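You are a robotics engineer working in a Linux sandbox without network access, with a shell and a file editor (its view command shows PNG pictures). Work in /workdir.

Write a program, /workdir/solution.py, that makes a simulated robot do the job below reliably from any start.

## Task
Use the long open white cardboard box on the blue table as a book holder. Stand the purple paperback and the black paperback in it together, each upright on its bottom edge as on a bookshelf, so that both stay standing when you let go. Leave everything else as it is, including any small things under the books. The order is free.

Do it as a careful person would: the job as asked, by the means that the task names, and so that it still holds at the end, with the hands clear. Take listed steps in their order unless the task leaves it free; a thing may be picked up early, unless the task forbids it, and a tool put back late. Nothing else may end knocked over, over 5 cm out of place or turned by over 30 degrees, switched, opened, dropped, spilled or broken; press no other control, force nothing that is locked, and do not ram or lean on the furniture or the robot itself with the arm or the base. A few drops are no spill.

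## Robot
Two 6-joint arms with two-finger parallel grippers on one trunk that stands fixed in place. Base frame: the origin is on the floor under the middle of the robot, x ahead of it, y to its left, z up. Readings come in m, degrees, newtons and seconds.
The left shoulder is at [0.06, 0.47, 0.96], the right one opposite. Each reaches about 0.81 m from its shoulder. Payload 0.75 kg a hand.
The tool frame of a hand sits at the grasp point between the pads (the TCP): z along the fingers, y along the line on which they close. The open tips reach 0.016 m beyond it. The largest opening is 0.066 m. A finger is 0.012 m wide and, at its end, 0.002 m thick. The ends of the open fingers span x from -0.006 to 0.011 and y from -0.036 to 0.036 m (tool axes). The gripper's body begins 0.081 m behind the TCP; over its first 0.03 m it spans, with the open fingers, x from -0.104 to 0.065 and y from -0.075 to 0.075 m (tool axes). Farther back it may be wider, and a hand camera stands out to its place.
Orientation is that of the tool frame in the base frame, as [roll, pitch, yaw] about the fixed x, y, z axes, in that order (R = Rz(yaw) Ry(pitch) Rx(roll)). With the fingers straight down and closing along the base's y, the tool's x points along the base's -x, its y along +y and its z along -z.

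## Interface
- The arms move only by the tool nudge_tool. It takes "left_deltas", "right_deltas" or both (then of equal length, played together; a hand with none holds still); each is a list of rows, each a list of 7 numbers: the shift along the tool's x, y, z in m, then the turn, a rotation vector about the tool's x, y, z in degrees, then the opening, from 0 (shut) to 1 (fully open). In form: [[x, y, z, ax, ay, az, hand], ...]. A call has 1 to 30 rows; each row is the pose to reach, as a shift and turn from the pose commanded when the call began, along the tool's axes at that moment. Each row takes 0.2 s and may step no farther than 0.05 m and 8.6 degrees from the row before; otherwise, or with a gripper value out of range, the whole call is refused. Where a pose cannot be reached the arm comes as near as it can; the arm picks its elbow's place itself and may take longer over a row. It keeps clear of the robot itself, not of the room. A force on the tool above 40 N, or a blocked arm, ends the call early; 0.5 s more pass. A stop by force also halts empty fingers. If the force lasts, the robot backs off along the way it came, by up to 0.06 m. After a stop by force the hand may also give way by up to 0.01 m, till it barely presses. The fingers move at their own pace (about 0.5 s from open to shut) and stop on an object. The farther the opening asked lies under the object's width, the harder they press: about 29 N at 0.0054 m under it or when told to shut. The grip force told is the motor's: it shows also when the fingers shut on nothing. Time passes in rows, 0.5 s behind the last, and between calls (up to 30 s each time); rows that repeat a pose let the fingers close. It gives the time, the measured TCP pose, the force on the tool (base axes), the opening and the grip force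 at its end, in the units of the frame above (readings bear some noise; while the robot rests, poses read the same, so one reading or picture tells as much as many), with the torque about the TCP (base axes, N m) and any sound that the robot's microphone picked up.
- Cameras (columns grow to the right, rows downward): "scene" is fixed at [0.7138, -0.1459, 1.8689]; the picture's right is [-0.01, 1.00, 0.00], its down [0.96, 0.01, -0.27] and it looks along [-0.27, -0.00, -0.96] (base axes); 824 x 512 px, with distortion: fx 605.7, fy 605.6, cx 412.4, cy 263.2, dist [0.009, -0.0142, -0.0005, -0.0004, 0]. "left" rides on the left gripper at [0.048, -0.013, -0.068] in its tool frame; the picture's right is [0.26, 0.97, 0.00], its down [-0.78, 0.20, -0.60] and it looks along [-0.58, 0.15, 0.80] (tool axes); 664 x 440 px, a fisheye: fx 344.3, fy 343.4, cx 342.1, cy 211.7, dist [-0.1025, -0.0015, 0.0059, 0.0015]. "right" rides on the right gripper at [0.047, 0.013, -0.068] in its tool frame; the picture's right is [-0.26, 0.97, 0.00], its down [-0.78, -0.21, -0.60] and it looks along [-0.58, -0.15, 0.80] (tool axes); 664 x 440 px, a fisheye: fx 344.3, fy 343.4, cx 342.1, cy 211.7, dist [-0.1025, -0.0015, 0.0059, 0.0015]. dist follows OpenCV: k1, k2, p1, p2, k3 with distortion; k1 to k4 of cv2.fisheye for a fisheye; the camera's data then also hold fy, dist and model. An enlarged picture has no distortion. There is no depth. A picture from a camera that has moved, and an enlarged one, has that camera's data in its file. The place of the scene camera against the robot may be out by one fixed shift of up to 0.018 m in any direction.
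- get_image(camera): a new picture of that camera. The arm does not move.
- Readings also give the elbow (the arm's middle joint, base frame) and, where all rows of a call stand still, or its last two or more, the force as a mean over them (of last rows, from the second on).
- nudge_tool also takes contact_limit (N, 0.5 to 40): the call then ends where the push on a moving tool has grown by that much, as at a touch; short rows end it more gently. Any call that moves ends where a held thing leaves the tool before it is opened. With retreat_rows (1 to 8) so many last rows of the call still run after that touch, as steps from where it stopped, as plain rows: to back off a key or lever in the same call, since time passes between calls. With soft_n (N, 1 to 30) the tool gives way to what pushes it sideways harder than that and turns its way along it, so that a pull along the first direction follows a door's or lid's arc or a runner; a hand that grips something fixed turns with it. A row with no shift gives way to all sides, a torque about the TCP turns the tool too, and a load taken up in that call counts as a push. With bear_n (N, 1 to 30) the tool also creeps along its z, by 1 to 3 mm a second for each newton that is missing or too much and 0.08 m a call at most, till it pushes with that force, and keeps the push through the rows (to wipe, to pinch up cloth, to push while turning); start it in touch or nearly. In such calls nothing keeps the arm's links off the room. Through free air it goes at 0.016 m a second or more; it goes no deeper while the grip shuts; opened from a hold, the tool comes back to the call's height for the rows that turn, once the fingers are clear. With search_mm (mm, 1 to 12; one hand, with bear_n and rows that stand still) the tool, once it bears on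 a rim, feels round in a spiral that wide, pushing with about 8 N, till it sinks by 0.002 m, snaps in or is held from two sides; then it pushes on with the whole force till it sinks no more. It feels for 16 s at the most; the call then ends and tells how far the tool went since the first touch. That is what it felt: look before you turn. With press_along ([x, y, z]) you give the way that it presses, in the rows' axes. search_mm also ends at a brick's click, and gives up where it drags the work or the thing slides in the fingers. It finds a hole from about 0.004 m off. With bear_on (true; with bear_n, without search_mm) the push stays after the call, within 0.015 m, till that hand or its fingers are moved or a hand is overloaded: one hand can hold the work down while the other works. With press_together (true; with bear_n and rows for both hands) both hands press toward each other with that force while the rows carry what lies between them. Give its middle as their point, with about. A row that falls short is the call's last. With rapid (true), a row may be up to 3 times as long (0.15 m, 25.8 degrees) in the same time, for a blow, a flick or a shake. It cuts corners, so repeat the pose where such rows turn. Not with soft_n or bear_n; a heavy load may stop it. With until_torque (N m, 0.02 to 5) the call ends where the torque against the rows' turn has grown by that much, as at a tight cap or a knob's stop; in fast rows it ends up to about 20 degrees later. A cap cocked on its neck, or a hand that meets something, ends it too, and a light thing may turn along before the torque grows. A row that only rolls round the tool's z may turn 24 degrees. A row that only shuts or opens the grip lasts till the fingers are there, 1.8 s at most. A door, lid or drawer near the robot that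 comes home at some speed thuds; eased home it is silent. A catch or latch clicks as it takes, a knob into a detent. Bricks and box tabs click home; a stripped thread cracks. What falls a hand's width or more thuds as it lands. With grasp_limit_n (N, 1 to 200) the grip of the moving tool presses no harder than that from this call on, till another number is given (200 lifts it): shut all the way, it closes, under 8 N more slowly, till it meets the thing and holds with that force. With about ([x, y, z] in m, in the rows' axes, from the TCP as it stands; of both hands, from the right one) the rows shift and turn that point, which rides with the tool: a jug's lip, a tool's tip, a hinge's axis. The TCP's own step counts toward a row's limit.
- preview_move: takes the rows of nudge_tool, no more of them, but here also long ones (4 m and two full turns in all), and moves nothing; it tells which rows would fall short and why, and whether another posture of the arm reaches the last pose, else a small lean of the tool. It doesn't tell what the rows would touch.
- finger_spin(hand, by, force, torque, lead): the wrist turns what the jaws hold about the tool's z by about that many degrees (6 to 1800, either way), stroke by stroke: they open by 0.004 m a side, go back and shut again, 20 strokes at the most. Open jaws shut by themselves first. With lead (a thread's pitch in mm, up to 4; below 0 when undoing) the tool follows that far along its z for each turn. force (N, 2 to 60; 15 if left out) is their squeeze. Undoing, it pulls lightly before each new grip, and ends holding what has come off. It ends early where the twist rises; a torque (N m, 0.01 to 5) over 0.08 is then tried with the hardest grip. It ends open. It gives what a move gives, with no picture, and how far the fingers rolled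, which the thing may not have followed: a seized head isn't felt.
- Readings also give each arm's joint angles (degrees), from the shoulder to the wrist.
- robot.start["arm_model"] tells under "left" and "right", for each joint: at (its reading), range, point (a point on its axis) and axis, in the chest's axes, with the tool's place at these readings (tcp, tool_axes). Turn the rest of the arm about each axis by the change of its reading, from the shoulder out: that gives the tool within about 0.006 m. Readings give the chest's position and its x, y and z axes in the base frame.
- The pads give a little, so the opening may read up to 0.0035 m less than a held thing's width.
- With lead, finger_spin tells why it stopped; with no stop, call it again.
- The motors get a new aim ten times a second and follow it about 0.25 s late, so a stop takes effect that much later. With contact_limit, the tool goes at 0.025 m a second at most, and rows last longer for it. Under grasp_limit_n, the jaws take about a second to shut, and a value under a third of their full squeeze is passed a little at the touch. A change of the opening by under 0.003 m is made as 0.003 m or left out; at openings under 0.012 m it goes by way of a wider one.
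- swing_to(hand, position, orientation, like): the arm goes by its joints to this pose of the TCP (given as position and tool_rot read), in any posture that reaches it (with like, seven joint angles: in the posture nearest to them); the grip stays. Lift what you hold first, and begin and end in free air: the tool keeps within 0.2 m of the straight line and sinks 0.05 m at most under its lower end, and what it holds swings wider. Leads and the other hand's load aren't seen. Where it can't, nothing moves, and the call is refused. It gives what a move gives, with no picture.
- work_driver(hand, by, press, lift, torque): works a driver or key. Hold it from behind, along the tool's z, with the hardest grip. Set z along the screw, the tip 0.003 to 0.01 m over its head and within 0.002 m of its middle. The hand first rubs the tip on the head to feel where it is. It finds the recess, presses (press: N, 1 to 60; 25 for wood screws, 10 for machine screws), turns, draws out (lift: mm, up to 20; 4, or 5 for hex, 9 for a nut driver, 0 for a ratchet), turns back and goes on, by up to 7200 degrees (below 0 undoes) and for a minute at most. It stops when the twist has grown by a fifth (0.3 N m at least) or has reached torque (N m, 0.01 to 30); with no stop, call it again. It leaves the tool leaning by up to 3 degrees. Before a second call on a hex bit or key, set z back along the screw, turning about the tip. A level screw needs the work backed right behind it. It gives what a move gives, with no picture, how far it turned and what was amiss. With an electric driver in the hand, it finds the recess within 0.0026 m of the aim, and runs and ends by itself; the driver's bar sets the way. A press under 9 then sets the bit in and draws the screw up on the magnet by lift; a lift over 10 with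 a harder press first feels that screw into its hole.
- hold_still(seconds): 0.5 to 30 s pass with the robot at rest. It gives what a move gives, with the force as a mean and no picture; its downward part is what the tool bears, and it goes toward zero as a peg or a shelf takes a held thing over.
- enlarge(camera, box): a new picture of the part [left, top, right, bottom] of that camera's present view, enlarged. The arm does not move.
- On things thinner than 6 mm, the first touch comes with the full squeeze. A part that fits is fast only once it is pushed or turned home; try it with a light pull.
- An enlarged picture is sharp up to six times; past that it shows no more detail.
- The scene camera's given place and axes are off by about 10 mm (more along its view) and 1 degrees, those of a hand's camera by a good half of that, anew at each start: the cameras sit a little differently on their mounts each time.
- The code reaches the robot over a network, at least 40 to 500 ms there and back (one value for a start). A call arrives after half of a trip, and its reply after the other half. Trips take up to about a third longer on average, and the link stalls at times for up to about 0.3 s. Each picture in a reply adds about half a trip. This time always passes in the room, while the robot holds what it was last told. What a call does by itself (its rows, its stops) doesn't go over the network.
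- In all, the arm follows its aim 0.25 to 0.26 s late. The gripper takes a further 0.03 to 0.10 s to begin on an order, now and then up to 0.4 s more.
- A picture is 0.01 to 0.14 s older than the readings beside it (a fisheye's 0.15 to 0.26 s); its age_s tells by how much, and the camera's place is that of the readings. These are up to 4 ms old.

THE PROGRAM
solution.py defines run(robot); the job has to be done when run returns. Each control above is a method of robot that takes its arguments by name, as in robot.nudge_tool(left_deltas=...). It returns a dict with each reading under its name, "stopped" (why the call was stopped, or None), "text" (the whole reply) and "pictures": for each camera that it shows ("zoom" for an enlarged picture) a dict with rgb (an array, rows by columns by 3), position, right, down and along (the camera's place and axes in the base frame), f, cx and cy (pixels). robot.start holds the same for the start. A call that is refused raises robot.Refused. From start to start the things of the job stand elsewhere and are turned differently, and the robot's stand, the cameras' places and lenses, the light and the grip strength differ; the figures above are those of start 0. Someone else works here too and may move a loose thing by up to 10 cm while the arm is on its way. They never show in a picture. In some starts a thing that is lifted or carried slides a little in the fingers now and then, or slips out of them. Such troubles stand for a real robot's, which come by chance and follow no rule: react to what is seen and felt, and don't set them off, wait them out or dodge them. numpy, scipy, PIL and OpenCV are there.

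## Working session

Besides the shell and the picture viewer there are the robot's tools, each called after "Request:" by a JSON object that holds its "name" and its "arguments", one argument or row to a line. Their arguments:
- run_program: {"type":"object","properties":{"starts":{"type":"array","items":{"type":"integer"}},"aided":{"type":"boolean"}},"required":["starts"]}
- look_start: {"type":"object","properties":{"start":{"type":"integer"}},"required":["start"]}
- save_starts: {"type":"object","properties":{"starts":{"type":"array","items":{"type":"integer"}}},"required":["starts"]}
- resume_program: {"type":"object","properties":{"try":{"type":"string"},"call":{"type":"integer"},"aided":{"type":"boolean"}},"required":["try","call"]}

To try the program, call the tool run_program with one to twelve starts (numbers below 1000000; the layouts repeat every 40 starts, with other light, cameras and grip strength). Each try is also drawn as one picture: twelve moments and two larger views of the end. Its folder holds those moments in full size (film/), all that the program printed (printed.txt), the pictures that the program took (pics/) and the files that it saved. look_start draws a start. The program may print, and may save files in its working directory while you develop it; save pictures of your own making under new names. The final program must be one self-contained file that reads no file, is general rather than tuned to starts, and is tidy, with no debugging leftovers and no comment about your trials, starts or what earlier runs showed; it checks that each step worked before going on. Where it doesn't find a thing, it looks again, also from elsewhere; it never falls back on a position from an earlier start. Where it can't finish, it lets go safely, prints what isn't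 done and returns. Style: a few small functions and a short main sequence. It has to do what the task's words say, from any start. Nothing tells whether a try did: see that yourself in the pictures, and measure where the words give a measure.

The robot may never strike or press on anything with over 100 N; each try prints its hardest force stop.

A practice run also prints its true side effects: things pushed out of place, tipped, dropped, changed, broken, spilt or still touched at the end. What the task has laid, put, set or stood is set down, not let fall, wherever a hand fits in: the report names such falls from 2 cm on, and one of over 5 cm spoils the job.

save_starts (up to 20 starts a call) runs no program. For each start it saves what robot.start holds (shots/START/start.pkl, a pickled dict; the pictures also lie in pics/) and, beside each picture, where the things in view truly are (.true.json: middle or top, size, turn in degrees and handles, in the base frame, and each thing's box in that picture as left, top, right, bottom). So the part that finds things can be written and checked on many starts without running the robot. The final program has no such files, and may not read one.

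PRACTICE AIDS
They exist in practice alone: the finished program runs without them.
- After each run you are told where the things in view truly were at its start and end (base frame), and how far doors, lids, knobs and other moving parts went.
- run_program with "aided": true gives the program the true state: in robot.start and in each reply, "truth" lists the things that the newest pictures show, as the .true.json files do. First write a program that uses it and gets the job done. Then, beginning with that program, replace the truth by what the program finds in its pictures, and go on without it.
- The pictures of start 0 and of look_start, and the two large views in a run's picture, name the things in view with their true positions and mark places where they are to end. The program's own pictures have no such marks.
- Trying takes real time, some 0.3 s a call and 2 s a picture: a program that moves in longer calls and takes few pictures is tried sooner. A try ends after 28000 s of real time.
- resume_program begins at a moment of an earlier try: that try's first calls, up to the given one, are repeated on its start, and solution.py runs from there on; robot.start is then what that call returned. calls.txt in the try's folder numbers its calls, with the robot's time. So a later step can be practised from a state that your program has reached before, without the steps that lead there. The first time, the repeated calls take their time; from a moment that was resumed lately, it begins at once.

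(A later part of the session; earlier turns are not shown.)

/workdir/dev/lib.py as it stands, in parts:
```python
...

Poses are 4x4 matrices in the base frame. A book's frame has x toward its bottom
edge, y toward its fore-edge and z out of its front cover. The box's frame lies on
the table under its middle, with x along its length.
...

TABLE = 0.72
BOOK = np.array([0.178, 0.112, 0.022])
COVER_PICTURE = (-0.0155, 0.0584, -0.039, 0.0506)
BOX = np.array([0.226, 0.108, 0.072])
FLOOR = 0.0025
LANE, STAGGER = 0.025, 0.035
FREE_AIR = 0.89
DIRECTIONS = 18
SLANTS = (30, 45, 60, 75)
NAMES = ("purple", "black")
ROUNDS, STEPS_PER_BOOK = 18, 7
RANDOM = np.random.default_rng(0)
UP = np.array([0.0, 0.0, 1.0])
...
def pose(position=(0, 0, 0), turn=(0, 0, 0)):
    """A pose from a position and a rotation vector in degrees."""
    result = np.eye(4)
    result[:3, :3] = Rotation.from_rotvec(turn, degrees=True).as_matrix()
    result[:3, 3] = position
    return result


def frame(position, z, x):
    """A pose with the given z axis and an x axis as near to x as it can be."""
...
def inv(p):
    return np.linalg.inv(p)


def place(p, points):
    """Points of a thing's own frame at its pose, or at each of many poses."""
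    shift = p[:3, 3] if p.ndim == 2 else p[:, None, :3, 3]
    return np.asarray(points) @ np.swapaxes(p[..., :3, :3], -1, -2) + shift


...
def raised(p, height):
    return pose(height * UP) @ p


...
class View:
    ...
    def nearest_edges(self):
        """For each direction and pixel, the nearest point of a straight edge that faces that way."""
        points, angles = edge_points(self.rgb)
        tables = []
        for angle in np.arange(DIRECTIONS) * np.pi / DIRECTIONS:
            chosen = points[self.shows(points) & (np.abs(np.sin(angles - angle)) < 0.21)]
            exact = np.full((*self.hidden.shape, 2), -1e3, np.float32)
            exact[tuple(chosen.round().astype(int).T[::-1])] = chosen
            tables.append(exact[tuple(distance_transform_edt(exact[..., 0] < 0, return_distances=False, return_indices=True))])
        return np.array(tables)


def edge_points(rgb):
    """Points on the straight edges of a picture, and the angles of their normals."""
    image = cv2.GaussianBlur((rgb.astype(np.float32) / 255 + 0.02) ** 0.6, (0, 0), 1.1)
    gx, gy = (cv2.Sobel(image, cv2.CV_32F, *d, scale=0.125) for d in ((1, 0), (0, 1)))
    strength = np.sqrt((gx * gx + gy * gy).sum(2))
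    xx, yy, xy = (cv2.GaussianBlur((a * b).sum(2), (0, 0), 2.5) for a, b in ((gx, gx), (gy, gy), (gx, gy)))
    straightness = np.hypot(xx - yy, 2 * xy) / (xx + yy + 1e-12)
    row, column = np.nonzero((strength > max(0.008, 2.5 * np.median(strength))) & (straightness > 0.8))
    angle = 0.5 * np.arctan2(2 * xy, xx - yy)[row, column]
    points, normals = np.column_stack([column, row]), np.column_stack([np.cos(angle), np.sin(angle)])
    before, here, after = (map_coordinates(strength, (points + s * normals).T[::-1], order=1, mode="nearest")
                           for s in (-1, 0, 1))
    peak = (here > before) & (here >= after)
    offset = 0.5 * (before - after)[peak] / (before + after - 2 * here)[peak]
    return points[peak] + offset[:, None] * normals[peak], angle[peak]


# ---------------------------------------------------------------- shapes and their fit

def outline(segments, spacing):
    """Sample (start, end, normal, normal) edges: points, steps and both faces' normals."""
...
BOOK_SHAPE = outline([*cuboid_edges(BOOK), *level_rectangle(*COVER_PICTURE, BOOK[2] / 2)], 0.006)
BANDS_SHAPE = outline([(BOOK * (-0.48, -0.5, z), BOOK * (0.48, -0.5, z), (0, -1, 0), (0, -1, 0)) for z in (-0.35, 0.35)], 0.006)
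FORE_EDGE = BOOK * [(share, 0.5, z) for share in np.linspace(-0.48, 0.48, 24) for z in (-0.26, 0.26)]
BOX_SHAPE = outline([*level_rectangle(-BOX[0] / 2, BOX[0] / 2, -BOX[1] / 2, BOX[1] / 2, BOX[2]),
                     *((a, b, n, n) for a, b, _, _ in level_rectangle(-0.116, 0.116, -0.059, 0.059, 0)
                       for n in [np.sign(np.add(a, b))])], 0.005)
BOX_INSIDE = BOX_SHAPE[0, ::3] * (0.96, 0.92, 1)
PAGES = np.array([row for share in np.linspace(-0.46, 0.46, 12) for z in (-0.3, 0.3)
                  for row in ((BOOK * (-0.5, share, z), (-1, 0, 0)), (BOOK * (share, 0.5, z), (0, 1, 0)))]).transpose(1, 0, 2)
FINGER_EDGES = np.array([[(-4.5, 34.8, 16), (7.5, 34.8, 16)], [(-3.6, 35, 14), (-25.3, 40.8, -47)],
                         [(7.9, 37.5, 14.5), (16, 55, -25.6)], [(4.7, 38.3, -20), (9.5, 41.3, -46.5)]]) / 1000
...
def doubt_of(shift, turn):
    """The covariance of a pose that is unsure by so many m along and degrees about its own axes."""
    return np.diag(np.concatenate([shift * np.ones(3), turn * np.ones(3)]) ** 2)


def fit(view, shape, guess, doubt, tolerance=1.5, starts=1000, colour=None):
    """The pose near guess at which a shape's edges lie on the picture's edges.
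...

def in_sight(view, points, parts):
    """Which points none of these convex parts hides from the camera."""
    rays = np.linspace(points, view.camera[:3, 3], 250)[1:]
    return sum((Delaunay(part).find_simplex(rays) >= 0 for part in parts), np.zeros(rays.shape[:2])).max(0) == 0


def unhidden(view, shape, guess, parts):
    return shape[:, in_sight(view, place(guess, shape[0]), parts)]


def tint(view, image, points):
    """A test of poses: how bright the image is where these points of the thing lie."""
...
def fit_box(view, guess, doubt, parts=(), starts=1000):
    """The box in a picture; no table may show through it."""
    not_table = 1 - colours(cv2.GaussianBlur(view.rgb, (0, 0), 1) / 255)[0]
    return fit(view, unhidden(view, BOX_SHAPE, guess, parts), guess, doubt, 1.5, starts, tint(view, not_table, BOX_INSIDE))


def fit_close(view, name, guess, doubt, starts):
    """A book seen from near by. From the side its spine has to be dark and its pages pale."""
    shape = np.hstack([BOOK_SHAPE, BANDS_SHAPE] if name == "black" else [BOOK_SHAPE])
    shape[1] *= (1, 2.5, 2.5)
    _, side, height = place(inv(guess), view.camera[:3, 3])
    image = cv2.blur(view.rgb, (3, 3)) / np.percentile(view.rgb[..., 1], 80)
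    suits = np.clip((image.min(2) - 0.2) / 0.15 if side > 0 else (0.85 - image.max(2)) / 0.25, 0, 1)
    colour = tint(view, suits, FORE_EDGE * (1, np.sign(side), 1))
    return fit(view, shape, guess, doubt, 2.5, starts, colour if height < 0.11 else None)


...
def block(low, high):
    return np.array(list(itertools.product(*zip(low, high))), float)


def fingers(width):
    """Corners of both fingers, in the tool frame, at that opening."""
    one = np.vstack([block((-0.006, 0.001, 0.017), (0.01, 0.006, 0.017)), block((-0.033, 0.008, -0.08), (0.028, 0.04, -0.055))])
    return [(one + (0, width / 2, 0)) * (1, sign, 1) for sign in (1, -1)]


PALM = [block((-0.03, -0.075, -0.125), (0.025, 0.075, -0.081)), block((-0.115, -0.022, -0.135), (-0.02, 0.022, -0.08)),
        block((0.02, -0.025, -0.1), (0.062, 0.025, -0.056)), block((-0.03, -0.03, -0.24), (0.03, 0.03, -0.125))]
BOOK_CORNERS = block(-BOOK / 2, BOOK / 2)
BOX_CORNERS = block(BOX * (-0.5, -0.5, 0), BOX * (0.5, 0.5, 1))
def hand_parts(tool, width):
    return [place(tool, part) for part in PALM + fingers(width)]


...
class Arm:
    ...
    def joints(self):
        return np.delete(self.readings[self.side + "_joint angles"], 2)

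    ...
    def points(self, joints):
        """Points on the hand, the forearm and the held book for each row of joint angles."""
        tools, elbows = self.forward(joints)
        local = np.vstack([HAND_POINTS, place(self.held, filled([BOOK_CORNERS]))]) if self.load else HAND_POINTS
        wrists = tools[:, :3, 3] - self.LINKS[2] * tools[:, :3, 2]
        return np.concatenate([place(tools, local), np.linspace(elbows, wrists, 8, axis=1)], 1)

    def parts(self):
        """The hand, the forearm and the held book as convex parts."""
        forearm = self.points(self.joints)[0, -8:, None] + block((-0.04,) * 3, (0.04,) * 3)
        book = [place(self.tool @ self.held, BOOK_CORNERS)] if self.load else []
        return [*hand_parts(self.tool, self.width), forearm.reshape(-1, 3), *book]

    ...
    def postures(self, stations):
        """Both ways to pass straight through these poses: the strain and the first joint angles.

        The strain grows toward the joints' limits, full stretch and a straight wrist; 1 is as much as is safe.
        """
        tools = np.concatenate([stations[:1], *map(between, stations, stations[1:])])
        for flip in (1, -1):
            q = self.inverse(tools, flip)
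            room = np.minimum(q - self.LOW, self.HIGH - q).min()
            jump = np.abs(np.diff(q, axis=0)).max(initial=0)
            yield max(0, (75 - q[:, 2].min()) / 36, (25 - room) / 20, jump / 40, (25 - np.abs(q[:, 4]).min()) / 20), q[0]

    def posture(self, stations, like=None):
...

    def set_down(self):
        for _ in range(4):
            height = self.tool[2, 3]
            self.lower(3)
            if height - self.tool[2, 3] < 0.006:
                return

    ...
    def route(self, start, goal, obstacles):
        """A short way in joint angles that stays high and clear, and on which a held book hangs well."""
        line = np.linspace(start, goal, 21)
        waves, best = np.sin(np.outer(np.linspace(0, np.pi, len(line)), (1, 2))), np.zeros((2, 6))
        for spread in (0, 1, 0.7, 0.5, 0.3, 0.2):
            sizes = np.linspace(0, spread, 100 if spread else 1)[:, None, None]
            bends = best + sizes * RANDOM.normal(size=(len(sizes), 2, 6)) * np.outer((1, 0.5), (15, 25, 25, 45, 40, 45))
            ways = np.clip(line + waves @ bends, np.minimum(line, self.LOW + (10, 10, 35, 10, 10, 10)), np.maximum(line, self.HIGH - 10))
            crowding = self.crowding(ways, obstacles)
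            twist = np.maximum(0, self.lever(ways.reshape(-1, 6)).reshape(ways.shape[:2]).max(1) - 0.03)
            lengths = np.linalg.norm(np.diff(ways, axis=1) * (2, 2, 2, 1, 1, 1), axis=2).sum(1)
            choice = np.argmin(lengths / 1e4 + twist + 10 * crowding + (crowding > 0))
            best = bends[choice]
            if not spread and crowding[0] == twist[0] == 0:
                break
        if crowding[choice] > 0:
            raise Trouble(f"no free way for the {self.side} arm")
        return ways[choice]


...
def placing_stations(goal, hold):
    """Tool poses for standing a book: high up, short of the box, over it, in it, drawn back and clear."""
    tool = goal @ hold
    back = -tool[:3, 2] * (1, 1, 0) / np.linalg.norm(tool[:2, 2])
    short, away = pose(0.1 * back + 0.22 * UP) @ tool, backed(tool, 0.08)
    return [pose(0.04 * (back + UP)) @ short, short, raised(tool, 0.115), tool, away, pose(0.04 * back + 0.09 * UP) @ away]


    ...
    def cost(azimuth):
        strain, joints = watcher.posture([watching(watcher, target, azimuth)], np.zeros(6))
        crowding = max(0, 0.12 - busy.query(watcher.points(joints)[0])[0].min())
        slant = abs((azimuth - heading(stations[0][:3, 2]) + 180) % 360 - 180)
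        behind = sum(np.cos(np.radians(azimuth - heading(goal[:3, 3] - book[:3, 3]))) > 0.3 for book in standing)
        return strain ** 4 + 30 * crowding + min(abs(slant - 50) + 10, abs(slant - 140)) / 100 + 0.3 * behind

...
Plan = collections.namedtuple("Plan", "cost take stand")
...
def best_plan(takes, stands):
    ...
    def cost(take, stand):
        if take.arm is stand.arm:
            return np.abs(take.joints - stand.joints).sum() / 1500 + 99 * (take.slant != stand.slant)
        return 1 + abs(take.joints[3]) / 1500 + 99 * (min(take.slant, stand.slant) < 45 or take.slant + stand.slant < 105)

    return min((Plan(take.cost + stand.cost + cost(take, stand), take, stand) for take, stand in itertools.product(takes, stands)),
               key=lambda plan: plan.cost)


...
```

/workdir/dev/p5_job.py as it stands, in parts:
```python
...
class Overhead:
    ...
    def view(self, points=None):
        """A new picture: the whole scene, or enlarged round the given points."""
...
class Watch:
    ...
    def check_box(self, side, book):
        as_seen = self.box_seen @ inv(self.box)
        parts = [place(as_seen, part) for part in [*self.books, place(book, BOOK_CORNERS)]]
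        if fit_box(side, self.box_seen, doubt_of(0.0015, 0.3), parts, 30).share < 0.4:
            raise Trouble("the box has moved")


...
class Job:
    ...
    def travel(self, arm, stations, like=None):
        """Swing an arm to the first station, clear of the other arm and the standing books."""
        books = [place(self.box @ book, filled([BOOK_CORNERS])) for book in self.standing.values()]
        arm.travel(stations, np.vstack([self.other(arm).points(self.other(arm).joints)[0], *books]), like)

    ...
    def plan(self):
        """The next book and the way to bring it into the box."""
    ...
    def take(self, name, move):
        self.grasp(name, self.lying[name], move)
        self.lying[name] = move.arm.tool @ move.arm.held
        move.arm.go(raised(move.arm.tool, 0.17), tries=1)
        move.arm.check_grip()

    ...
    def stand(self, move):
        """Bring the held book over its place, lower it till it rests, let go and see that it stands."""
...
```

```bash
cd /workdir/dev; cat p5_job.py; cat dbg.py
```

```text
# ---------------------------------------------------------------- looking

class Overhead:
    """The fixed camera above the table."""

    def __init__(self, robot):
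        self.robot, self.whole = robot, View(robot.get_image(camera="scene")["pictures"]["scene"])
        self.correction = pose()
        self.correction[:3, :3] = levelling(self.whole)

    def view(self, points=None):
        """A new picture: the whole scene, or enlarged round the given points."""
        if points is None:
            view = View(self.robot.get_image(camera="scene")["pictures"]["scene"])
        else:
            pixels, size = self.whole.pixels(points), self.whole.rgb.shape[1::-1]
            box = np.clip([pixels.min(0) - 35, pixels.max(0) + 35], 0, size).astype(int)
            view = View(self.robot.enlarge(camera="scene", box=box.ravel().tolist())["pictures"]["zoom"])
        view.camera[:3, :3] = self.correction[:3, :3] @ view.camera[:3, :3]
        view.camera[:3, 3] += self.correction[:3, 3]
        return view


ON_TABLE = doubt_of(np.array([0.008, 0.008, 0.012]), np.array([0.3, 0.3, 3]))
FILLINGS = {"box": lambda blue, purple, bright: (1 - blue) * (1 - purple) * (0.5 + 0.5 * bright),
            "purple": lambda blue, purple, bright: 0.4 * (1 - blue) + purple,
            "black": lambda blue, purple, bright: (1 - blue) * (1 - purple)}


def candidates(view, name, size, height):
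    image, covered = table_map(view, height)
    return rectangles(image, covered, size, FILLINGS[name](*colours(image)))


def find_box(view, last=None, standing=()):
    """The box with these books in it, or None; once it is known, only near to where it was and turned much alike."""
    places = candidates(view, "box", BOX, TABLE + BOX[2] / 2)
    guesses = [(pose((x, y, TABLE), (0, 0, angle)), merit) for merit, x, y, angle in places]
    if last is not None:
        near = [(frame(guess[:3, 3], UP, guess[:3, 0] * (guess[:3, 0] @ last[:3, 0])), 0) for guess, _ in guesses
                if apart(guess, last)[0] < 0.15]
        guesses = [(last, 0.1), *near]
    fits = [(fit_box(view, guess, ON_TABLE, [place(guess @ book, BOOK_CORNERS) for book in standing], 500), merit)
            for guess, merit in guesses[:4]]
    box, _ = max(fits, key=lambda found: found[0].share + 0.3 * found[1], default=(None, 0))
    return frame(box.pose[:3, 3], UP, box.pose[:3, 0]) if box and box.share > 0.4 else None


def find_book(view, name, others):
    """A book that lies cover up anywhere but where the other things are, or None.

    Where glare hides the picture on its cover, its top edge is taken to be the one toward the robot.
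    """
    places = [p for p in candidates(view, name, BOOK, TABLE + 0.08)
              if all(np.hypot(*(other[:2, 3] - p[1:3])) > 0.09 for other in others)][:3]
    fits = [(fit(view, BOOK_SHAPE, pose((x, y, TABLE + 0.08), (0, 0, angle + flip)), ON_TABLE, 1.0, 200), merit)
            for merit, x, y, angle in places for flip in (0, 180)]
    book, _ = max(fits, key=lambda found: found[0].share + found[1] + 0.07 * found[0].pose[0, 0], default=(None, 0))
    return frame(book.pose[:3, 3], UP, book.pose[:3, 0]) if book and book.share > 0.35 else None


def see_close(arm, name, guess, along, across, turn):
    """A book's pose as the arm's own camera sees it; the guess may be out by so many m and degrees."""
    book = fit_close(arm.view(), name, guess, doubt_of((along, across, across), turn), 500 + int(1.5e5 * across))
    if book.share < 0.62:
        raise Trouble(f"the {arm.side} hand's camera does not show the {name} book where it should be")
    if book.pose[2, 3] < TABLE + 0.04:
        raise Trouble(f"the {name} book lies too low to get a finger under it")
    return book.pose


class Watch:
    """Two views of the box and what goes into it: from above, and from the side by the free hand."""

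    MISMATCH = doubt_of(np.array([0.002, 0.007, 0.007]), 0.4)

    def __init__(self, overhead, arm, box, standing):
        self.overhead, self.arm = overhead, arm
        self.region = place(box, block((-0.2, -0.08, 0), (0.2, 0.08, 0.38)))
        self.books = [place(box @ book, BOOK_CORNERS) for book in standing]
        above = fit_box(overhead.view(self.region), box, doubt_of(np.array([0.004, 0.004, 0.002]), np.array([0.2, 0.2, 1.5])),
                        self.books + arm.parts(), 300)
        self.box, view = frame(above.pose[:3, 3], UP, above.pose[:3, 0]), arm.view()
        beside = fit_box(view, self.box, doubt_of(0.02, 3), self.books, 2500)
        if above.share < 0.45 or beside.share < 0.5 or apart(box, self.box)[0] > 0.008:
            raise Trouble("the box is not where it was")
        self.camera, self.box_seen = self.box @ inv(beside.pose) @ view.camera, beside.pose

    def see(self, guess, shift, turn, hold=None):
        """The pose of a book over or in the box; hold is the tool in its frame while it is held."""
        side, top = self.arm.view(), self.overhead.view(self.region)
        self.check_box(side, guess)
        side.camera, doubt = self.camera, doubt_of(shift, turn)

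        def hiding(book):
            return [*self.books, place(self.box, BOX_CORNERS), *([] if hold is None else hand_parts(book @ hold, BOOK[2]))]

        def both(start, doubt):
            shape = unhidden(side, BOOK_SHAPE, start, hiding(start))
            beside = fit(side, shape, start, doubt, 1.5, 500 + int(1e5 * shift))
            return beside, fit_upright(top, beside.pose, beside.doubt + self.MISMATCH, hiding(beside.pose))

        hint = fit_upright(top, guess, doubt, hiding(guess))
        beside, above = max(both(guess, doubt), both(hint.pose, hint.doubt + self.MISMATCH + doubt / 4),
                            key=lambda fits: fits[0].share + fits[1].share)
        if beside.share < 0.5:
            raise Trouble("the book is not to be seen at the box")
        if above.share < 0.3:
            return beside.pose
        self.camera = pose(above.pose[:3, 3] - beside.pose[:3, 3]) @ self.camera
        return above.pose

    def check_box(self, side, book):
        as_seen = self.box_seen @ inv(self.box)
        parts = [place(as_seen, part) for part in [*self.books, place(book, BOOK_CORNERS)]]
        if fit_box(side, self.box_seen, doubt_of(0.0015, 0.3), parts, 30).share < 0.4:
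            raise Trouble("the box has moved")


def lean(book):
    """By how many degrees an upright book leans toward one of its covers."""
    return abs(np.degrees(np.arcsin(book[2, 2])))


# ---------------------------------------------------------------- the steps

APPROACH = [(1, 0.013, 0.013, 3), (2, 0.005, 0.008, 1.5), (3, 0.005, 0.007, 1.2), *2 * [(3, 0.003, 0.004, 1)]]


class Job:
    """What is known of the table, and the steps that change it."""

    def __init__(self, robot):
        readings = dict(robot.start)
        self.robot, self.arms = robot, [Arm(robot, side, readings) for side in ("left", "right")]
        self.overhead, self.box = None, None
        self.lying, self.standing, self.steps = {}, {}, collections.Counter()

    def other(self, arm):
        return self.arms[arm is self.arms[0]]

    def holders(self):
        return [arm for arm in self.arms if arm.load]

    def wanted(self):
        """The books that are not in the box and have not been given up."""
        return [name for name in NAMES if name not in self.standing and self.steps[name] < STEPS_PER_BOOK]

    def slots(self):
        return slots_beside(*(book[:2, 3] for book in self.standing.values()))

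    def travel(self, arm, stations, like=None):
        """Swing an arm to the first station, clear of the other arm and the standing books."""
        books = [place(self.box @ book, filled([BOOK_CORNERS])) for book in self.standing.values()]
        arm.travel(stations, np.vstack([self.other(arm).points(self.other(arm).joints)[0], *books]), like)

    def park(self, arm):
        """Bring a hand to its own side, out of the overhead view; a held book lies level there."""
        empty = frame((0.3, 0.56 * arm.sign, 1.12), -UP, (-1, 0, 0))
        self.travel(arm, [pose((0.52, 0.38 * arm.sign, 1.03)) @ inv(arm.held) if arm.load else empty])

    def search(self, find):
        """Look for a thing from above, then again, then with the camera of each free hand."""
        for arm in [None, None, *(arm for arm in self.arms if not arm.load)]:
            if arm:
                self.travel(arm, [frame((0.42, 0.2 * arm.sign, 1.25), (0.3, -0.2 * arm.sign, -1), (0, -1, 0)) @ inv(arm.camera)])
            found = find(arm.view() if arm else self.overhead.view())
            if arm:
                self.park(arm)
            if found is not None:
                break
        return found

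    def survey(self):
        """With both hands out of the way, find the box and, unless one is held, the books."""
        for arm in sorted(self.arms, key=lambda arm: arm.load is not None):
            self.park(arm)
            if arm.camera is None:
                arm.calibrate()
        self.overhead = self.overhead or Overhead(self.robot)
        box = self.search(lambda view: find_box(view, self.box, self.standing.values()))
        if box is None:
            raise Trouble("the box is not to be seen")
        self.overhead.correction[2, 3] += TABLE - box[2, 3]
        self.box = raised(box, TABLE - box[2, 3])
        if self.standing:
            self.check_standing()
        if not self.holders():
            self.find_books()

    def find_books(self):
        self.lying = {}
        for name in self.wanted():
            book = self.search(lambda view: find_book(view, name, [self.box, *self.lying.values()]))
            if book is None:
                print(f"The {name} book is not to be seen.")
                self.steps[name] += 3
            else:
                self.lying[name] = book

    def check_standing(self):
        """Keep as standing only the books whose tops still show where they were left."""
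        books = {name: self.box @ book for name, book in self.standing.items()}
        view = self.overhead.view(place(self.box, BOX_CORNERS * (1, 1, 2.6)))
        for name, book in books.items():
            parts = [place(self.box, BOX_CORNERS), *(place(b, BOOK_CORNERS) for b in books.values() if b is not book)]
            seen = fit_upright(view, book, doubt_of(np.array([0.003, 0.008, 0.004]), np.array([2, 0.3, 0.3])), parts)
            if seen.share < 0.3:
                del self.standing[name]

    def plan(self):
        """The next book and the way to bring it into the box."""
        solids = [place(self.box, BOX_CORNERS * 1.15), *(place(self.box @ b, BOOK_CORNERS * 1.5) for b in self.standing.values())]
        takes = {name: list(ways_to_take(self.arms, book, solids)) for name, book in self.lying.items()}
        held = {arm.load: [Move(0, np.zeros(6), arm, arm.slant, None)] for arm in self.holders()}
        takes.update(held)
        if len(takes) == 2:
            orders = [order for order in itertools.permutations(takes) if order[1] not in held]
            return first_of_two(self.arms, self.box, takes, orders)
        name, = takes
        return name, best_plan(takes[name], ways_to_stand(self.arms, self.box, self.slots()))

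    def advance(self):
        """Take the next step: fetch a book, or stand the one that is held."""
        if not self.lying:
            return
        name, plan = self.plan()
        self.steps[name] += 1
        if plan.cost > 8:
            raise Trouble(f"the {name} book or the box is out of reach")
        if plan.stand.arm.load:
            self.stand(plan.stand)
            return
        if not self.holders():
            self.take(name, plan.take)
        if plan.stand.arm is not plan.take.arm:
            self.hand_over(plan.take.arm, plan.stand)

    def grasp(self, name, book, move):
        """Find a level book with the hand's camera and shut the fingers on its top corner."""
        arm, hold = move.arm, grip(move.arm, move.slant)
        like = arm.posture(taking_stations(book, hold), move.joints)[1]
        self.travel(arm, [overlooking(book, hold)], like)
        book = see_close(arm, name, book, 0.025, 0.025, 4)
        self.travel(arm, taking_stations(book, hold), like)
        for station, *doubt in APPROACH:
            tool = taking_stations(book, hold)[station]
            if apart(arm.tool, tool)[0] < 0.005:
                break
            arm.go(tool, 0.015, 3)
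            book = see_close(arm, name, book, *doubt)
        arm.load, arm.slant, arm.held, arm.since = name, move.slant, inv(hold), arm.readings["time_s"]
        arm.set_fingers(0.0, 5)
        arm.check_grip()

    def take(self, name, move):
        self.grasp(name, self.lying[name], move)
        self.lying[name] = move.arm.tool @ move.arm.held
        move.arm.go(raised(move.arm.tool, 0.17), tries=1)
        move.arm.check_grip()

    def hand_over(self, giver, move):
        """Hold the book level between the arms, where the other hand takes its second top corner."""
        book = pose((0.55, 0, 1.03))
        tool = book @ inv(giver.held)
        self.travel(giver, [tool, backed(tool, 0.08)])
        giver.go(tool, tries=3)
        self.grasp(giver.load, book, move)
        giver.let_go()
        move.arm.check_grip()
        self.park(giver)

    def stand(self, move):
        """Bring the held book over its place, lower it till it rests, let go and see that it stands."""
        arm, watcher, name, hold = move.arm, self.other(move.arm), move.arm.load, grip(move.arm, move.slant)
        goal, standing = standing_at(self.box, *move.slot, arm), list(self.standing.values())
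        self.travel(watcher, [viewpoint(watcher, arm, goal, [self.box @ book for book in standing])])
        watch = Watch(self.overhead, watcher, self.box, standing)
        self.box = watch.box
        goal = standing_at(self.box, *move.slot, arm)
        self.travel(arm, placing_stations(goal, hold))
        arm.go(placing_stations(goal, hold)[1], tries=1)
        book = lower_in(arm, watch, goal, hold)
        self.standing[name] = inv(self.box) @ book
        arm.let_go()
        arm.go(placing_stations(goal, inv(arm.held))[-1], tries=1)
        self.standing[name] = inv(self.box) @ watch.see(book, 0.008, 2.5)

    def draw_back(self):
        """After a step that failed: keep a book that is still held, and get both hands up and clear."""
        for arm in self.holders():
            with arm.regardless():
                arm.set_fingers(0.0, 2)
        holder = min((arm for arm in self.holders() if arm.grips()), key=lambda arm: arm.since, default=None)
        for arm in sorted(self.arms, key=lambda arm: arm is holder):
            with arm.regardless():
                if arm is not holder and (arm.load or arm.tool[2, 3] < 1.08):
                    arm.let_go()
                arm.go(raised(arm.tool, np.clip(1.08 - arm.tool[2, 3], 0, 0.2)), tries=1)

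    def put_away(self, arm):
        """Set a book that is still held down gently: where it was taken or, if that is out of reach, in the box."""
        hold = inv(arm.held)
        ways = [[raised(self.lying[arm.load] @ hold, height) for height in (0.17, 0.04)],
                *(placing_stations(standing_at(self.box, *slot, arm), hold)[:3] for slot in self.slots())]
        stations = min(ways, key=lambda way: max(1, arm.posture(way)[0]))
        self.travel(arm, stations)
        for station in stations[1:]:
            arm.go(station)
        arm.set_down()
        arm.let_go()
        self.draw_back()

    def finish(self):
        """Let go of what is still held, take the hands away and say how the job stands."""
        for arm in self.arms:
            with arm.regardless():
                if arm.load:
                    self.put_away(arm)
                self.park(arm)
        for name in NAMES:
            if name in self.standing and lean(self.standing[name]) < 5:
                print(f"The {name} book stands in the box.")
            else:
                print(f"Not done: the {name} book does not stand upright in the box.")


def lower_in(arm, watch, goal, hold):
    """Steer the held book, by what the watch sees, until it rests upright at its goal."""
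    def measure(shift=0.008, turn=2.5):
        arm.check_grip()
        book = watch.see(arm.tool @ arm.held, shift, turn, hold)
        arm.held = inv(arm.tool) @ book
        return book

    def steer(target, near, tries):
        for _ in range(tries):
            arm.go(target @ inv(arm.held), 0.015, 3)
            off = inv(target) @ measure()
            if np.all(np.abs(off[:3, 3]) < near) and np.linalg.norm(turn_of(off)) < 2.5:
                return
        if np.any(np.abs(off[:3, 3]) > 2 * np.array(near)):
            raise Trouble("the book cannot be brought over its place")

    measure(0.02, 4)
    short, over = (station @ inv(hold) for station in placing_stations(goal, hold)[1:3])
    steer(short, (0.02, 0.02, 0.01), 3)
    steer(over, (0.012, 0.007, 0.005), 4)
    arm.lower(4.4)
    book = measure()
    for _ in range(3):
        if lean(book) > 2 or np.any(np.abs((inv(goal) @ book)[1:3, 3]) > (0.012, 0.005)):
            steer(raised(goal, max(book[2, 3] - goal[2, 3], 0.022)), (0.02, 0.012, 0.005), 2)
        arm.set_down()
        book = measure()
        if book[2, 3] - goal[2, 3] > BOX[2] / 2:
            raise Trouble("the book has caught on something")
        if lean(book) < 3.5:
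            return book
    raise Trouble("the book does not come to rest upright")


def run(robot):
    warnings.simplefilter("ignore")
    job = Job(robot)
    for _ in range(ROUNDS):
        try:
            job.survey()
            if not job.wanted() or any(arm.load not in job.wanted() for arm in job.holders()):
                break
            job.advance()
        except (Trouble, robot.Refused) as trouble:
            print(f"Trouble: {trouble}.")
            job.draw_back()
    job.finish()


# ---- development only
import pickle as _pk, sys as _sys, traceback as _tb
np.set_printoptions(suppress=True, linewidth=220, precision=3)
_LOG=[];_ST={'truth':None,'n':0,'readings':None}
def _tr(truth):
    return ' '.join('%s%s y%d t%d f%.3f'%(t['name'][:3],np.array(t['centre']),t['yaw'],t['tilt'],t['foot_top_z'][0]) for t in (truth or []) if t['name'] in('paperback','tissue box'))
class _Spy:
    def __init__(s,robot): s._r=robot;s.start=robot.start;s.Refused=robot.Refused
    def __getattr__(s,name):
        f=getattr(s._r,name)
        def g(**kw):
            try: r=f(**kw);_ST['n']+=1
            except s.Refused as e: print('REFUSED after #%d'%_ST['n'],e,np.round(kw.get('like',0)));print('refused after',_ST['n'],file=_ST['out']);raise
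            if r.get('pictures'):
                _ST['truth']=r.get('truth')
                for p in r['pictures'].values(): p['call']=_ST['n']
                print('#%d %s %s'%(_ST['n'],kw.get('camera'),_tr(r.get('truth'))))
            else:
                k=kw.get('hand') or ('left' if 'left_deltas' in kw else 'right');_ST['readings']={a:b for a,b in r.items() if a not in('text','pictures')}
                who='<'.join(x.name for x in _tb.extract_stack()[-6:-2][::-1])
                extra=[l for l in r['text'].split('\n') if not l.startswith(('time_s','left_','right_','chest')) and 'joints allow' not in l and l.strip()]
                print('   #%d t%.0f %s %s p%s q%s F%s w%.4f %s %s'%(_ST['n'],r['time_s'],k[0],who,np.array(r[k+'_position']),np.round(np.delete(r[k+'_joint angles'],2)).astype(int),np.round(r[k+'_ft_force']).astype(int),r[k+'_gripper_width'],r['stopped'] or '',extra or ''))
            return r
        return g
_fit=fit
def fit(view,shape,guess,spread,*a,**kw):
    res=_fit(view,shape,guess,spread,*a,**kw);p,share=res[:2]
    st=[x.name for x in _tb.extract_stack()];who='<'.join([x for x in st if x!='fit_close'][-2:-4:-1])
    if 'find_box' in st or 'find_book' in st or (who=='fit_box<check_box' and share>0.55): return res
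    d=inv(guess)@p;kind='fing' if shape is FINGERS_SHAPE else 'box' if shape[0][:,2].max()>0.05 else 'book'
    ax=p[:3,0] if abs(p[2,0])>0.7 else p[:3,2]
    print('      fit %s %s share %.2f n%d at %s h%.1f lean(y,z) %s step %s %s'%(who,kind,share,shape.shape[1],p[:3,3],heading(p[:,1] if abs(p[2,0])>0.7 else p[:,0]),np.degrees(p[2,1:3] if abs(p[2,0])>0.7 else p[2,:2]).round(1),(d[:3,3]*1000).round(),turn_of(d).round(1)))
    _LOG.append(dict(who=who,kind=kind,data={k:v for k,v in view.data.items() if k!='rgb'},jpg=cv2.imencode('.png',view.rgb)[1] if not _LOG or _LOG[-1]['data'].get('call')!=view.data.get('call') else None,camera=view.camera.copy(),hidden=np.packbits(view.hidden),shape=shape,guess=guess,spread=spread,pose=p,share=share,truth=_ST['truth'],readings=_ST['readings']))
    return res
def _wrap(owner,name,show):
    f=getattr(owner,name)
    def g(*a,**kw):
        r=f(*a,**kw);show(r,*a);return r
    setattr(owner,name,g)
_wrap(Job,'plan',lambda r,job:print('PLAN',r[0],r[1].take.arm.side,r[1].take.slant,r[1].stand.arm.side,r[1].stand.slant,np.array(r[1].stand.slot),round(r[1].cost,2)))
_wrap(Job,'survey',lambda r,job:print('SURVEY box',job.box[:3,3],round(heading(job.box[:,0])),{k:(v[:3,3],round(heading(v[:,0]))) for k,v in job.lying.items()},{k:v[:3,3] for k,v in job.standing.items()}))
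def _seen(r,w,*a):
    T=_ST['truth'] or [];tb=[t for t in T if t['name']=='tissue box'];est=inv(w.box)@r;msg=''
    if tb: _ST['tb']=tb[0]
    bs=[t for t in T if t['name']=='paperback']
    if bs and 'tb' in _ST:
        tbox=pose((*_ST['tb']['centre'][:2],0.72),(0,0,_ST['tb']['yaw']))
        if tbox[:3,0]@w.box[:3,0]<0: tbox=tbox@pose(turn=(0,0,180))
        t=min(bs,key=lambda t:np.linalg.norm(place(inv(tbox),np.array(t['centre']))-est[:3,3]))
        msg='err %s true tilt %d foot %.0f'%(((est[:3,3]-place(inv(tbox),np.array(t['centre'])))*1000).round(),t['tilt'],(t['foot_top_z'][0]-.723)*1000)
    print('SEEN #%d at %s lean %s %s'%(_ST['n'],(est[:3,3]*1000).round(),np.degrees(est[2,1:3]).round(1),msg))
_wrap(Watch,'see',_seen)
_draw=Job.draw_back
def _d(job):
    print('TROUBLE #%d'%_ST['n'],_sys.exc_info()[1]);print('TROUBLE #%d'%_ST['n'],str(_sys.exc_info()[1])[:130],'<'.join(x.name for x in _tb.extract_tb(_sys.exc_info()[2])[:0:-1]),file=_ST['out']);job.robot.get_image(camera='scene');_draw(job)
Job.draw_back=_d
_run=run
def run(robot):
    out=_ST['out']=_sys.stdout;_sys.stdout=f=open('trace.txt','w')
    try: _run(_Spy(robot))
    except Exception as e: _tb.print_exc(file=f);print(repr(e)[:200],'<'.join(x.name for x in _tb.extract_tb(e.__traceback__)[::-1]),file=out)
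    f.close();print(*open('trace.txt').read().split('\n')[-3:-1],file=out);_sys.stdout=out
    _pk.dump(_LOG,open('log.pkl','wb'))
```

```bash
cd /workdir/dev; mkdir -p bak4; cp p0_head.py p1_see.py p2_level.py p3_arm.py p4_plan.py p5_job.py bak4/; sh build.sh; awk 'length>120{print FILENAME":"FNR": "length}' p0_head.py p1_see.py p2_level.py p3_arm.py p4_plan.py p5_job.py; python3 -m pyflakes lib.py 2>&1 | head; python3 -m pycodestyle --version; ls /workdir /workdir/runs | head -100; cat sumr.sh tr.sh
```

```text
1220 ../solution.py
p1_see.py:55: 127
p1_see.py:102: 128
p1_see.py:109: 126
p1_see.py:203: 123
p3_arm.py:15: 128
p3_arm.py:120: 121
p3_arm.py:250: 137
p4_plan.py:43: 123
p4_plan.py:103: 122
p4_plan.py:105: 131
p5_job.py:83: 126
p5_job.py:98: 123
p5_job.py:168: 129
p5_job.py:215: 130
python3.13: No module named pyflakes
/workdir:
__pycache__
dev
pics
runs
shots
solution.py
start0
view

/workdir/runs:
003_start0
004_start0
005_start0
006_start0
007_start0
008_start4
009_start1
009_start4
010_start10
010_start2
010_start3
010_start5
010_start6
010_start7
010_start8
010_start9
011_start7
012_start11
012_start12
012_start13
012_start14
012_start15
012_start16
012_start17
012_start18
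012_start19
012_start20
012_start21
012_start22
013_start12
013_start13
013_start16
013_start17
013_start3
014_start16
014_start23
014_start24
014_start25
014_start26
014_start27
014_start28
014_start3
015_start3
016_start25
017_start23
017_start24
017_start25
017_start29
017_start3
017_start30
017_start31
017_start32
018_start104
018_start200
018_start281
018_start33
018_start34
018_start342
018_start35
018_start36
018_start37
018_start38
018_start39
018_start457
019_start42
019_start43
019_start52
019_start54
019_start57
019_start61
019_start65
019_start66
019_start72
019_start75
019_start76
019_start79
# usage: sumr.sh RUN : per-start digest
for d in /workdir/runs/$(printf %03d $1)_start*; do echo "== $d"; grep -E "PLAN|TROUBLE|REFUSED" $d/trace.txt | cut -c1-150; done
# usage: tr.sh RUN START FROM TO
d=$(printf "/workdir/runs/%03d_start%s" $1 $2)
awk -v a=$3 -v b=$4 '{ if (match($0,/^ *#[0-9]+/)) { n=substr($0,RSTART,RLENGTH); gsub(/[ #]/,"",n); n+=0 } if (n>=a && n<=b) print }' $d/trace.txt | sed 's/<run//g; s/shift<go</go</; s/  */ /g; s/\[ /[/g; s/ \]/]/g; s/lean(y,z)/lean/; s/ book share//' | cut -c1-${5:-190}
python3.13: No module named pycodestyle
```

```bash
cd /workdir/dev; cat > tidy1.py <<'EOF'
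import re
def sub(path, pairs):
    s=open(path).read()
    for a,b in pairs:
        assert s.count(a)==1,(path,a,s.count(a))
        s=s.replace(a,b)
    open(path,'w').write(s)

sub('p0_head.py',[
('''Poses are 4x4 matrices in the base frame. A book's frame has x toward its bottom
''','''Each book is taken by a top corner, handed to the other arm if only that one reaches the box,
and lowered into the box under the eyes of the scene camera and the free hand's camera.

Poses are 4x4 matrices in the base frame. A book's frame has x toward its bottom
'''),
('''TABLE = 0.72
BOOK = np.array([0.178, 0.112, 0.022])
COVER_PICTURE = (-0.0155, 0.0584, -0.039, 0.0506)
BOX = np.array([0.226, 0.108, 0.072])
FLOOR = 0.0025
LANE, STAGGER = 0.025, 0.035
FREE_AIR = 0.89
DIRECTIONS = 18
SLANTS = (30, 45, 60, 75)
NAMES = ("purple", "black")
''','''TABLE = 0.72                                        # height of the table's top
BOOK = np.array([0.178, 0.112, 0.022])
COVER_PICTURE = (-0.0155, 0.0584, -0.039, 0.0506)   # x and y range of the picture on a front cover
BOX = np.array([0.226, 0.108, 0.072])
FLOOR = 0.0025                                      # thickness of the box's floor
LANE, STAGGER = 0.025, 0.035                        # a book's way from the box's middle line, and along from the other
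FREE_AIR = 0.89                                     # height above which the hands may swing
DIRECTIONS = 18                                     # classes into which a picture's edges are sorted
SLANTS = (30, 45, 60, 75)                           # angles between the fingers and a book's spine
NAMES = ("purple", "black")
''')])

lev=open('p2_level.py').read().strip('\n')
sub('p1_see.py',[
('''            tables.append(exact[tuple(distance_transform_edt(exact[..., 0] < 0, return_distances=False, return_indices=True))])
''','''            nearest = distance_transform_edt(exact[..., 0] < 0, return_distances=False, return_indices=True)
            tables.append(exact[tuple(nearest)])
'''),
('''    return points[peak] + offset[:, None] * normals[peak], angle[peak]
''','''    return points[peak] + offset[:, None] * normals[peak], angle[peak]


'''+lev+'\n'),
('''BANDS_SHAPE = outline([(BOOK * (-0.48, -0.5, z), BOOK * (0.48, -0.5, z), (0, -1, 0), (0, -1, 0)) for z in (-0.35, 0.35)], 0.006)
''','''SPINE_BANDS = outline([(BOOK * (-0.48, -0.5, z), BOOK * (0.48, -0.5, z), (0, -1, 0), (0, -1, 0))
                       for z in (-0.35, 0.35)], 0.006)
'''),
('''PAGES = np.array([row for share in np.linspace(-0.46, 0.46, 12) for z in (-0.3, 0.3)
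                  for row in ((BOOK * (-0.5, share, z), (-1, 0, 0)), (BOOK * (share, 0.5, z), (0, 1, 0)))]).transpose(1, 0, 2)
''','''PAGES = np.stack([row for share in np.linspace(-0.46, 0.46, 12) for z in (-0.3, 0.3)
                  for row in ((BOOK * (-0.5, share, z), (-1, 0, 0)), (BOOK * (share, 0.5, z), (0, 1, 0)))], 1)
'''),
('''    return fit(view, unhidden(view, BOX_SHAPE, guess, parts), guess, doubt, 1.5, starts, tint(view, not_table, BOX_INSIDE))
''','''    shape = unhidden(view, BOX_SHAPE, guess, parts)
    return fit(view, shape, guess, doubt, 1.5, starts, tint(view, not_table, BOX_INSIDE))
'''),
('''    """A book seen from near by. From the side its spine has to be dark and its pages pale."""
    shape = np.hstack([BOOK_SHAPE, BANDS_SHAPE] if name == "black" else [BOOK_SHAPE])
''','''    """A book seen from near by. From the side its spine has to be dark and its pages pale.

    Its short edges count for more, since they alone tell where it lies along its length.
    """
    shape = np.hstack([BOOK_SHAPE, SPINE_BANDS] if name == "black" else [BOOK_SHAPE])
'''),
('''def in_sight(view, points, parts):''','''def in_sight(view, points, parts):'''),
('''def unhidden(view, shape, guess, parts):
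''','''def unhidden(view, shape, guess, parts):
    """The part of a shape that these convex parts leave in sight."""
'''),
])
s=open('p1_see.py').read().rstrip('\n')+'\n'; open('p1_see.py','w').write(s)
open('p2_level.py','w').write('')

sub('p3_arm.py',[
('''    one = np.vstack([block((-0.006, 0.001, 0.017), (0.01, 0.006, 0.017)), block((-0.033, 0.008, -0.08), (0.028, 0.04, -0.055))])
''','''    one = np.vstack([block((-0.006, 0.001, 0.017), (0.01, 0.006, 0.017)),
                     block((-0.033, 0.008, -0.08), (0.028, 0.04, -0.055))])
'''),
('''PALM = [block((-0.03, -0.075, -0.125), (0.025, 0.075, -0.081)), block((-0.115, -0.022, -0.135), (-0.02, 0.022, -0.08)),
        block((0.02, -0.025, -0.1), (0.062, 0.025, -0.056)), block((-0.03, -0.03, -0.24), (0.03, 0.03, -0.125))]
''','''PALM = [block((-0.03, -0.075, -0.125), (0.025, 0.075, -0.081)), block((-0.115, -0.022, -0.135), (-0.02, 0.022, -0.08)),
        block((0.02, -0.025, -0.1), (0.062, 0.025, -0.056)), block((-0.03, -0.03, -0.24), (0.03, 0.03, -0.125))]
'''),
('''            yield max(0, (75 - q[:, 2].min()) / 36, (25 - room) / 20, jump / 40, (25 - np.abs(q[:, 4]).min()) / 20), q[0]
''','''            elbow, wrist = q[:, 2].min(), np.abs(q[:, 4]).min()
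            yield max(0, (75 - elbow) / 36, (25 - room) / 20, jump / 40, (25 - wrist) / 20), q[0]
'''),
('''        waves, best = np.sin(''','''        low, high = np.minimum(line, self.LOW + (10, 10, 35, 10, 10, 10)), np.maximum(line, self.HIGH - 10)
        waves, best = np.sin('''),
('''            ways = np.clip(line + waves @ bends, np.minimum(line, self.LOW + (10, 10, 35, 10, 10, 10)), np.maximum(line, self.HIGH - 10))
''','''            ways = np.clip(line + waves @ bends, low, high)
'''),
('''    def set_down(self):
''','''    def set_down(self):
        """Lower till the tool sinks no farther."""
'''),
])
sub('p4_plan.py',[
('''    return [pose(0.04 * (back + UP)) @ short, short, raised(tool, 0.115), tool, away, pose(0.04 * back + 0.09 * UP) @ away]
''','''    high, clear = pose(0.04 * (back + UP)) @ short, pose(0.04 * back + 0.09 * UP) @ away
    return [high, short, raised(tool, 0.115), tool, away, clear]
'''),
('''        return 1 + abs(take.joints[3]) / 1500 + 99 * (min(take.slant, stand.slant) < 45 or take.slant + stand.slant < 105)

    return min((Plan(take.cost + stand.cost + cost(take, stand), take, stand) for take, stand in itertools.product(takes, stands)),
               key=lambda plan: plan.cost)
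''','''        hands_meet = min(take.slant, stand.slant) < 45 or take.slant + stand.slant < 105
        return 1 + abs(take.joints[3]) / 1500 + 99 * hands_meet

    pairs = itertools.product(takes, stands)
    return min((Plan(take.cost + stand.cost + cost(take, stand), take, stand) for take, stand in pairs),
               key=lambda plan: plan.cost)
'''),
])
sub('p5_job.py',[
('''        above = fit_box(overhead.view(self.region), box, doubt_of(np.array([0.004, 0.004, 0.002]), np.array([0.2, 0.2, 1.5])),
                        self.books + arm.parts(), 300)
''','''        doubt = doubt_of((0.004, 0.004, 0.002), (0.2, 0.2, 1.5))
        above = fit_box(overhead.view(self.region), box, doubt, self.books + arm.parts(), 300)
'''),
('''            return [*self.books, place(self.box, BOX_CORNERS), *([] if hold is None else hand_parts(book @ hold, BOOK[2]))]
''','''            hand = [] if hold is None else hand_parts(book @ hold, BOOK[2])
            return [*self.books, place(self.box, BOX_CORNERS), *hand]
'''),
('''                self.travel(arm, [frame((0.42, 0.2 * arm.sign, 1.25), (0.3, -0.2 * arm.sign, -1), (0, -1, 0)) @ inv(arm.camera)])
''','''                lookout = frame((0.42, 0.2 * arm.sign, 1.25), (0.3, -0.2 * arm.sign, -1), (0, -1, 0))
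                self.travel(arm, [lookout @ inv(arm.camera)])
'''),
('''        solids = [place(self.box, BOX_CORNERS * 1.15), *(place(self.box @ b, BOOK_CORNERS * 1.5) for b in self.standing.values())]
''','''        solids = [place(self.box, BOX_CORNERS * 1.15),
                  *(place(self.box @ book, BOOK_CORNERS * 1.5) for book in self.standing.values())]
'''),
('''doubt_of(np.array([0.008, 0.008, 0.012]), np.array([0.3, 0.3, 3]))''','''doubt_of((0.008, 0.008, 0.012), (0.3, 0.3, 3))'''),
('''doubt_of(np.array([0.002, 0.007, 0.007]), 0.4)''','''doubt_of((0.002, 0.007, 0.007), 0.4)'''),
('''doubt_of(np.array([0.003, 0.008, 0.004]), np.array([2, 0.3, 0.3]))''','''doubt_of((0.003, 0.008, 0.004), (2, 0.3, 0.3))'''),
('''APPROACH = [(1,''','''# The looks on the way to a grip: the station, and how far out the book may then be (along, across, turn).
APPROACH = [(1,'''),
('''    def check_box(self, side, book):
''','''    def check_box(self, side, book):
        """The box has to show in the side view just where it first did."""
'''),
('''    def take(self, name, move):
''','''    def take(self, name, move):
        """Grasp a lying book and lift it."""
'''),
])
EOF
python3 tidy1.py; sed -i 's/ p2_level.py//' build.sh; sh build.sh; awk 'length>120{print FILENAME":"FNR": "length}' lib.py; python3 - <<'EOF'
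import re
s=open('/workdir/dev/lib.py').read()
print([s[:m.start()].count('\n') for m in re.finditer(r'\n\n\n\n',s)])
for m in re.finditer(r'# -{10,}.*',s): print(repr(s[m.start()-5:m.end()+5]))
import ast,collections
t=ast.parse(s)
names=collections.Counter(n.id for n in ast.walk(t) if isinstance(n,ast.Name))+collections.Counter(n.attr for n in ast.walk(t) if isinstance(n,ast.Attribute))
for n in ast.walk(t):
    if isinstance(n,(ast.FunctionDef,ast.ClassDef)) and names[n.name]==0: print('unused',n.name)
    if isinstance(n,ast.FunctionDef) and n.end_lineno-n.lineno>24: print('long',n.name,n.end_lineno-n.lineno)
print([k for k,v in names.items() if k.isupper() and v<2])
EOF
grep -l BANDS_SHAPE *.py
```

```text
1241 ../solution.py
[]
'])\n\n\n# ---------------------------------------------------------------- geometry\n\ndef'
'))\n\n\n# ---------------------------------------------------------------- pictures\n\ncla'
'3]\n\n\n# ---------------------------------------------------------------- shapes and their fit\n\ndef'
'))\n\n\n# ---------------------------------------------------------------- finding things on the table\n\nMAP'
'nd\n\n\n# ---------------------------------------------------------------- the arms\n\ncla'
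'e]\n\n\n# ---------------------------------------------------------------- grips and plans\n\ndef'
':]\n\n\n# ---------------------------------------------------------------- looking\n\ncla'
'))\n\n\n# ---------------------------------------------------------------- the steps\n\n# T'
long lower_in 32
unused run
unused __init__
unused __init__
unused __init__
unused __init__
unused __init__
['COLOR_RGB2GRAY', 'MORPH_OPEN', 'CV_32F', 'WARP_INVERSE_MAP', 'LSD_REFINE_STD']
p1_v3.py
t_cl6.py
tidy1.py
```

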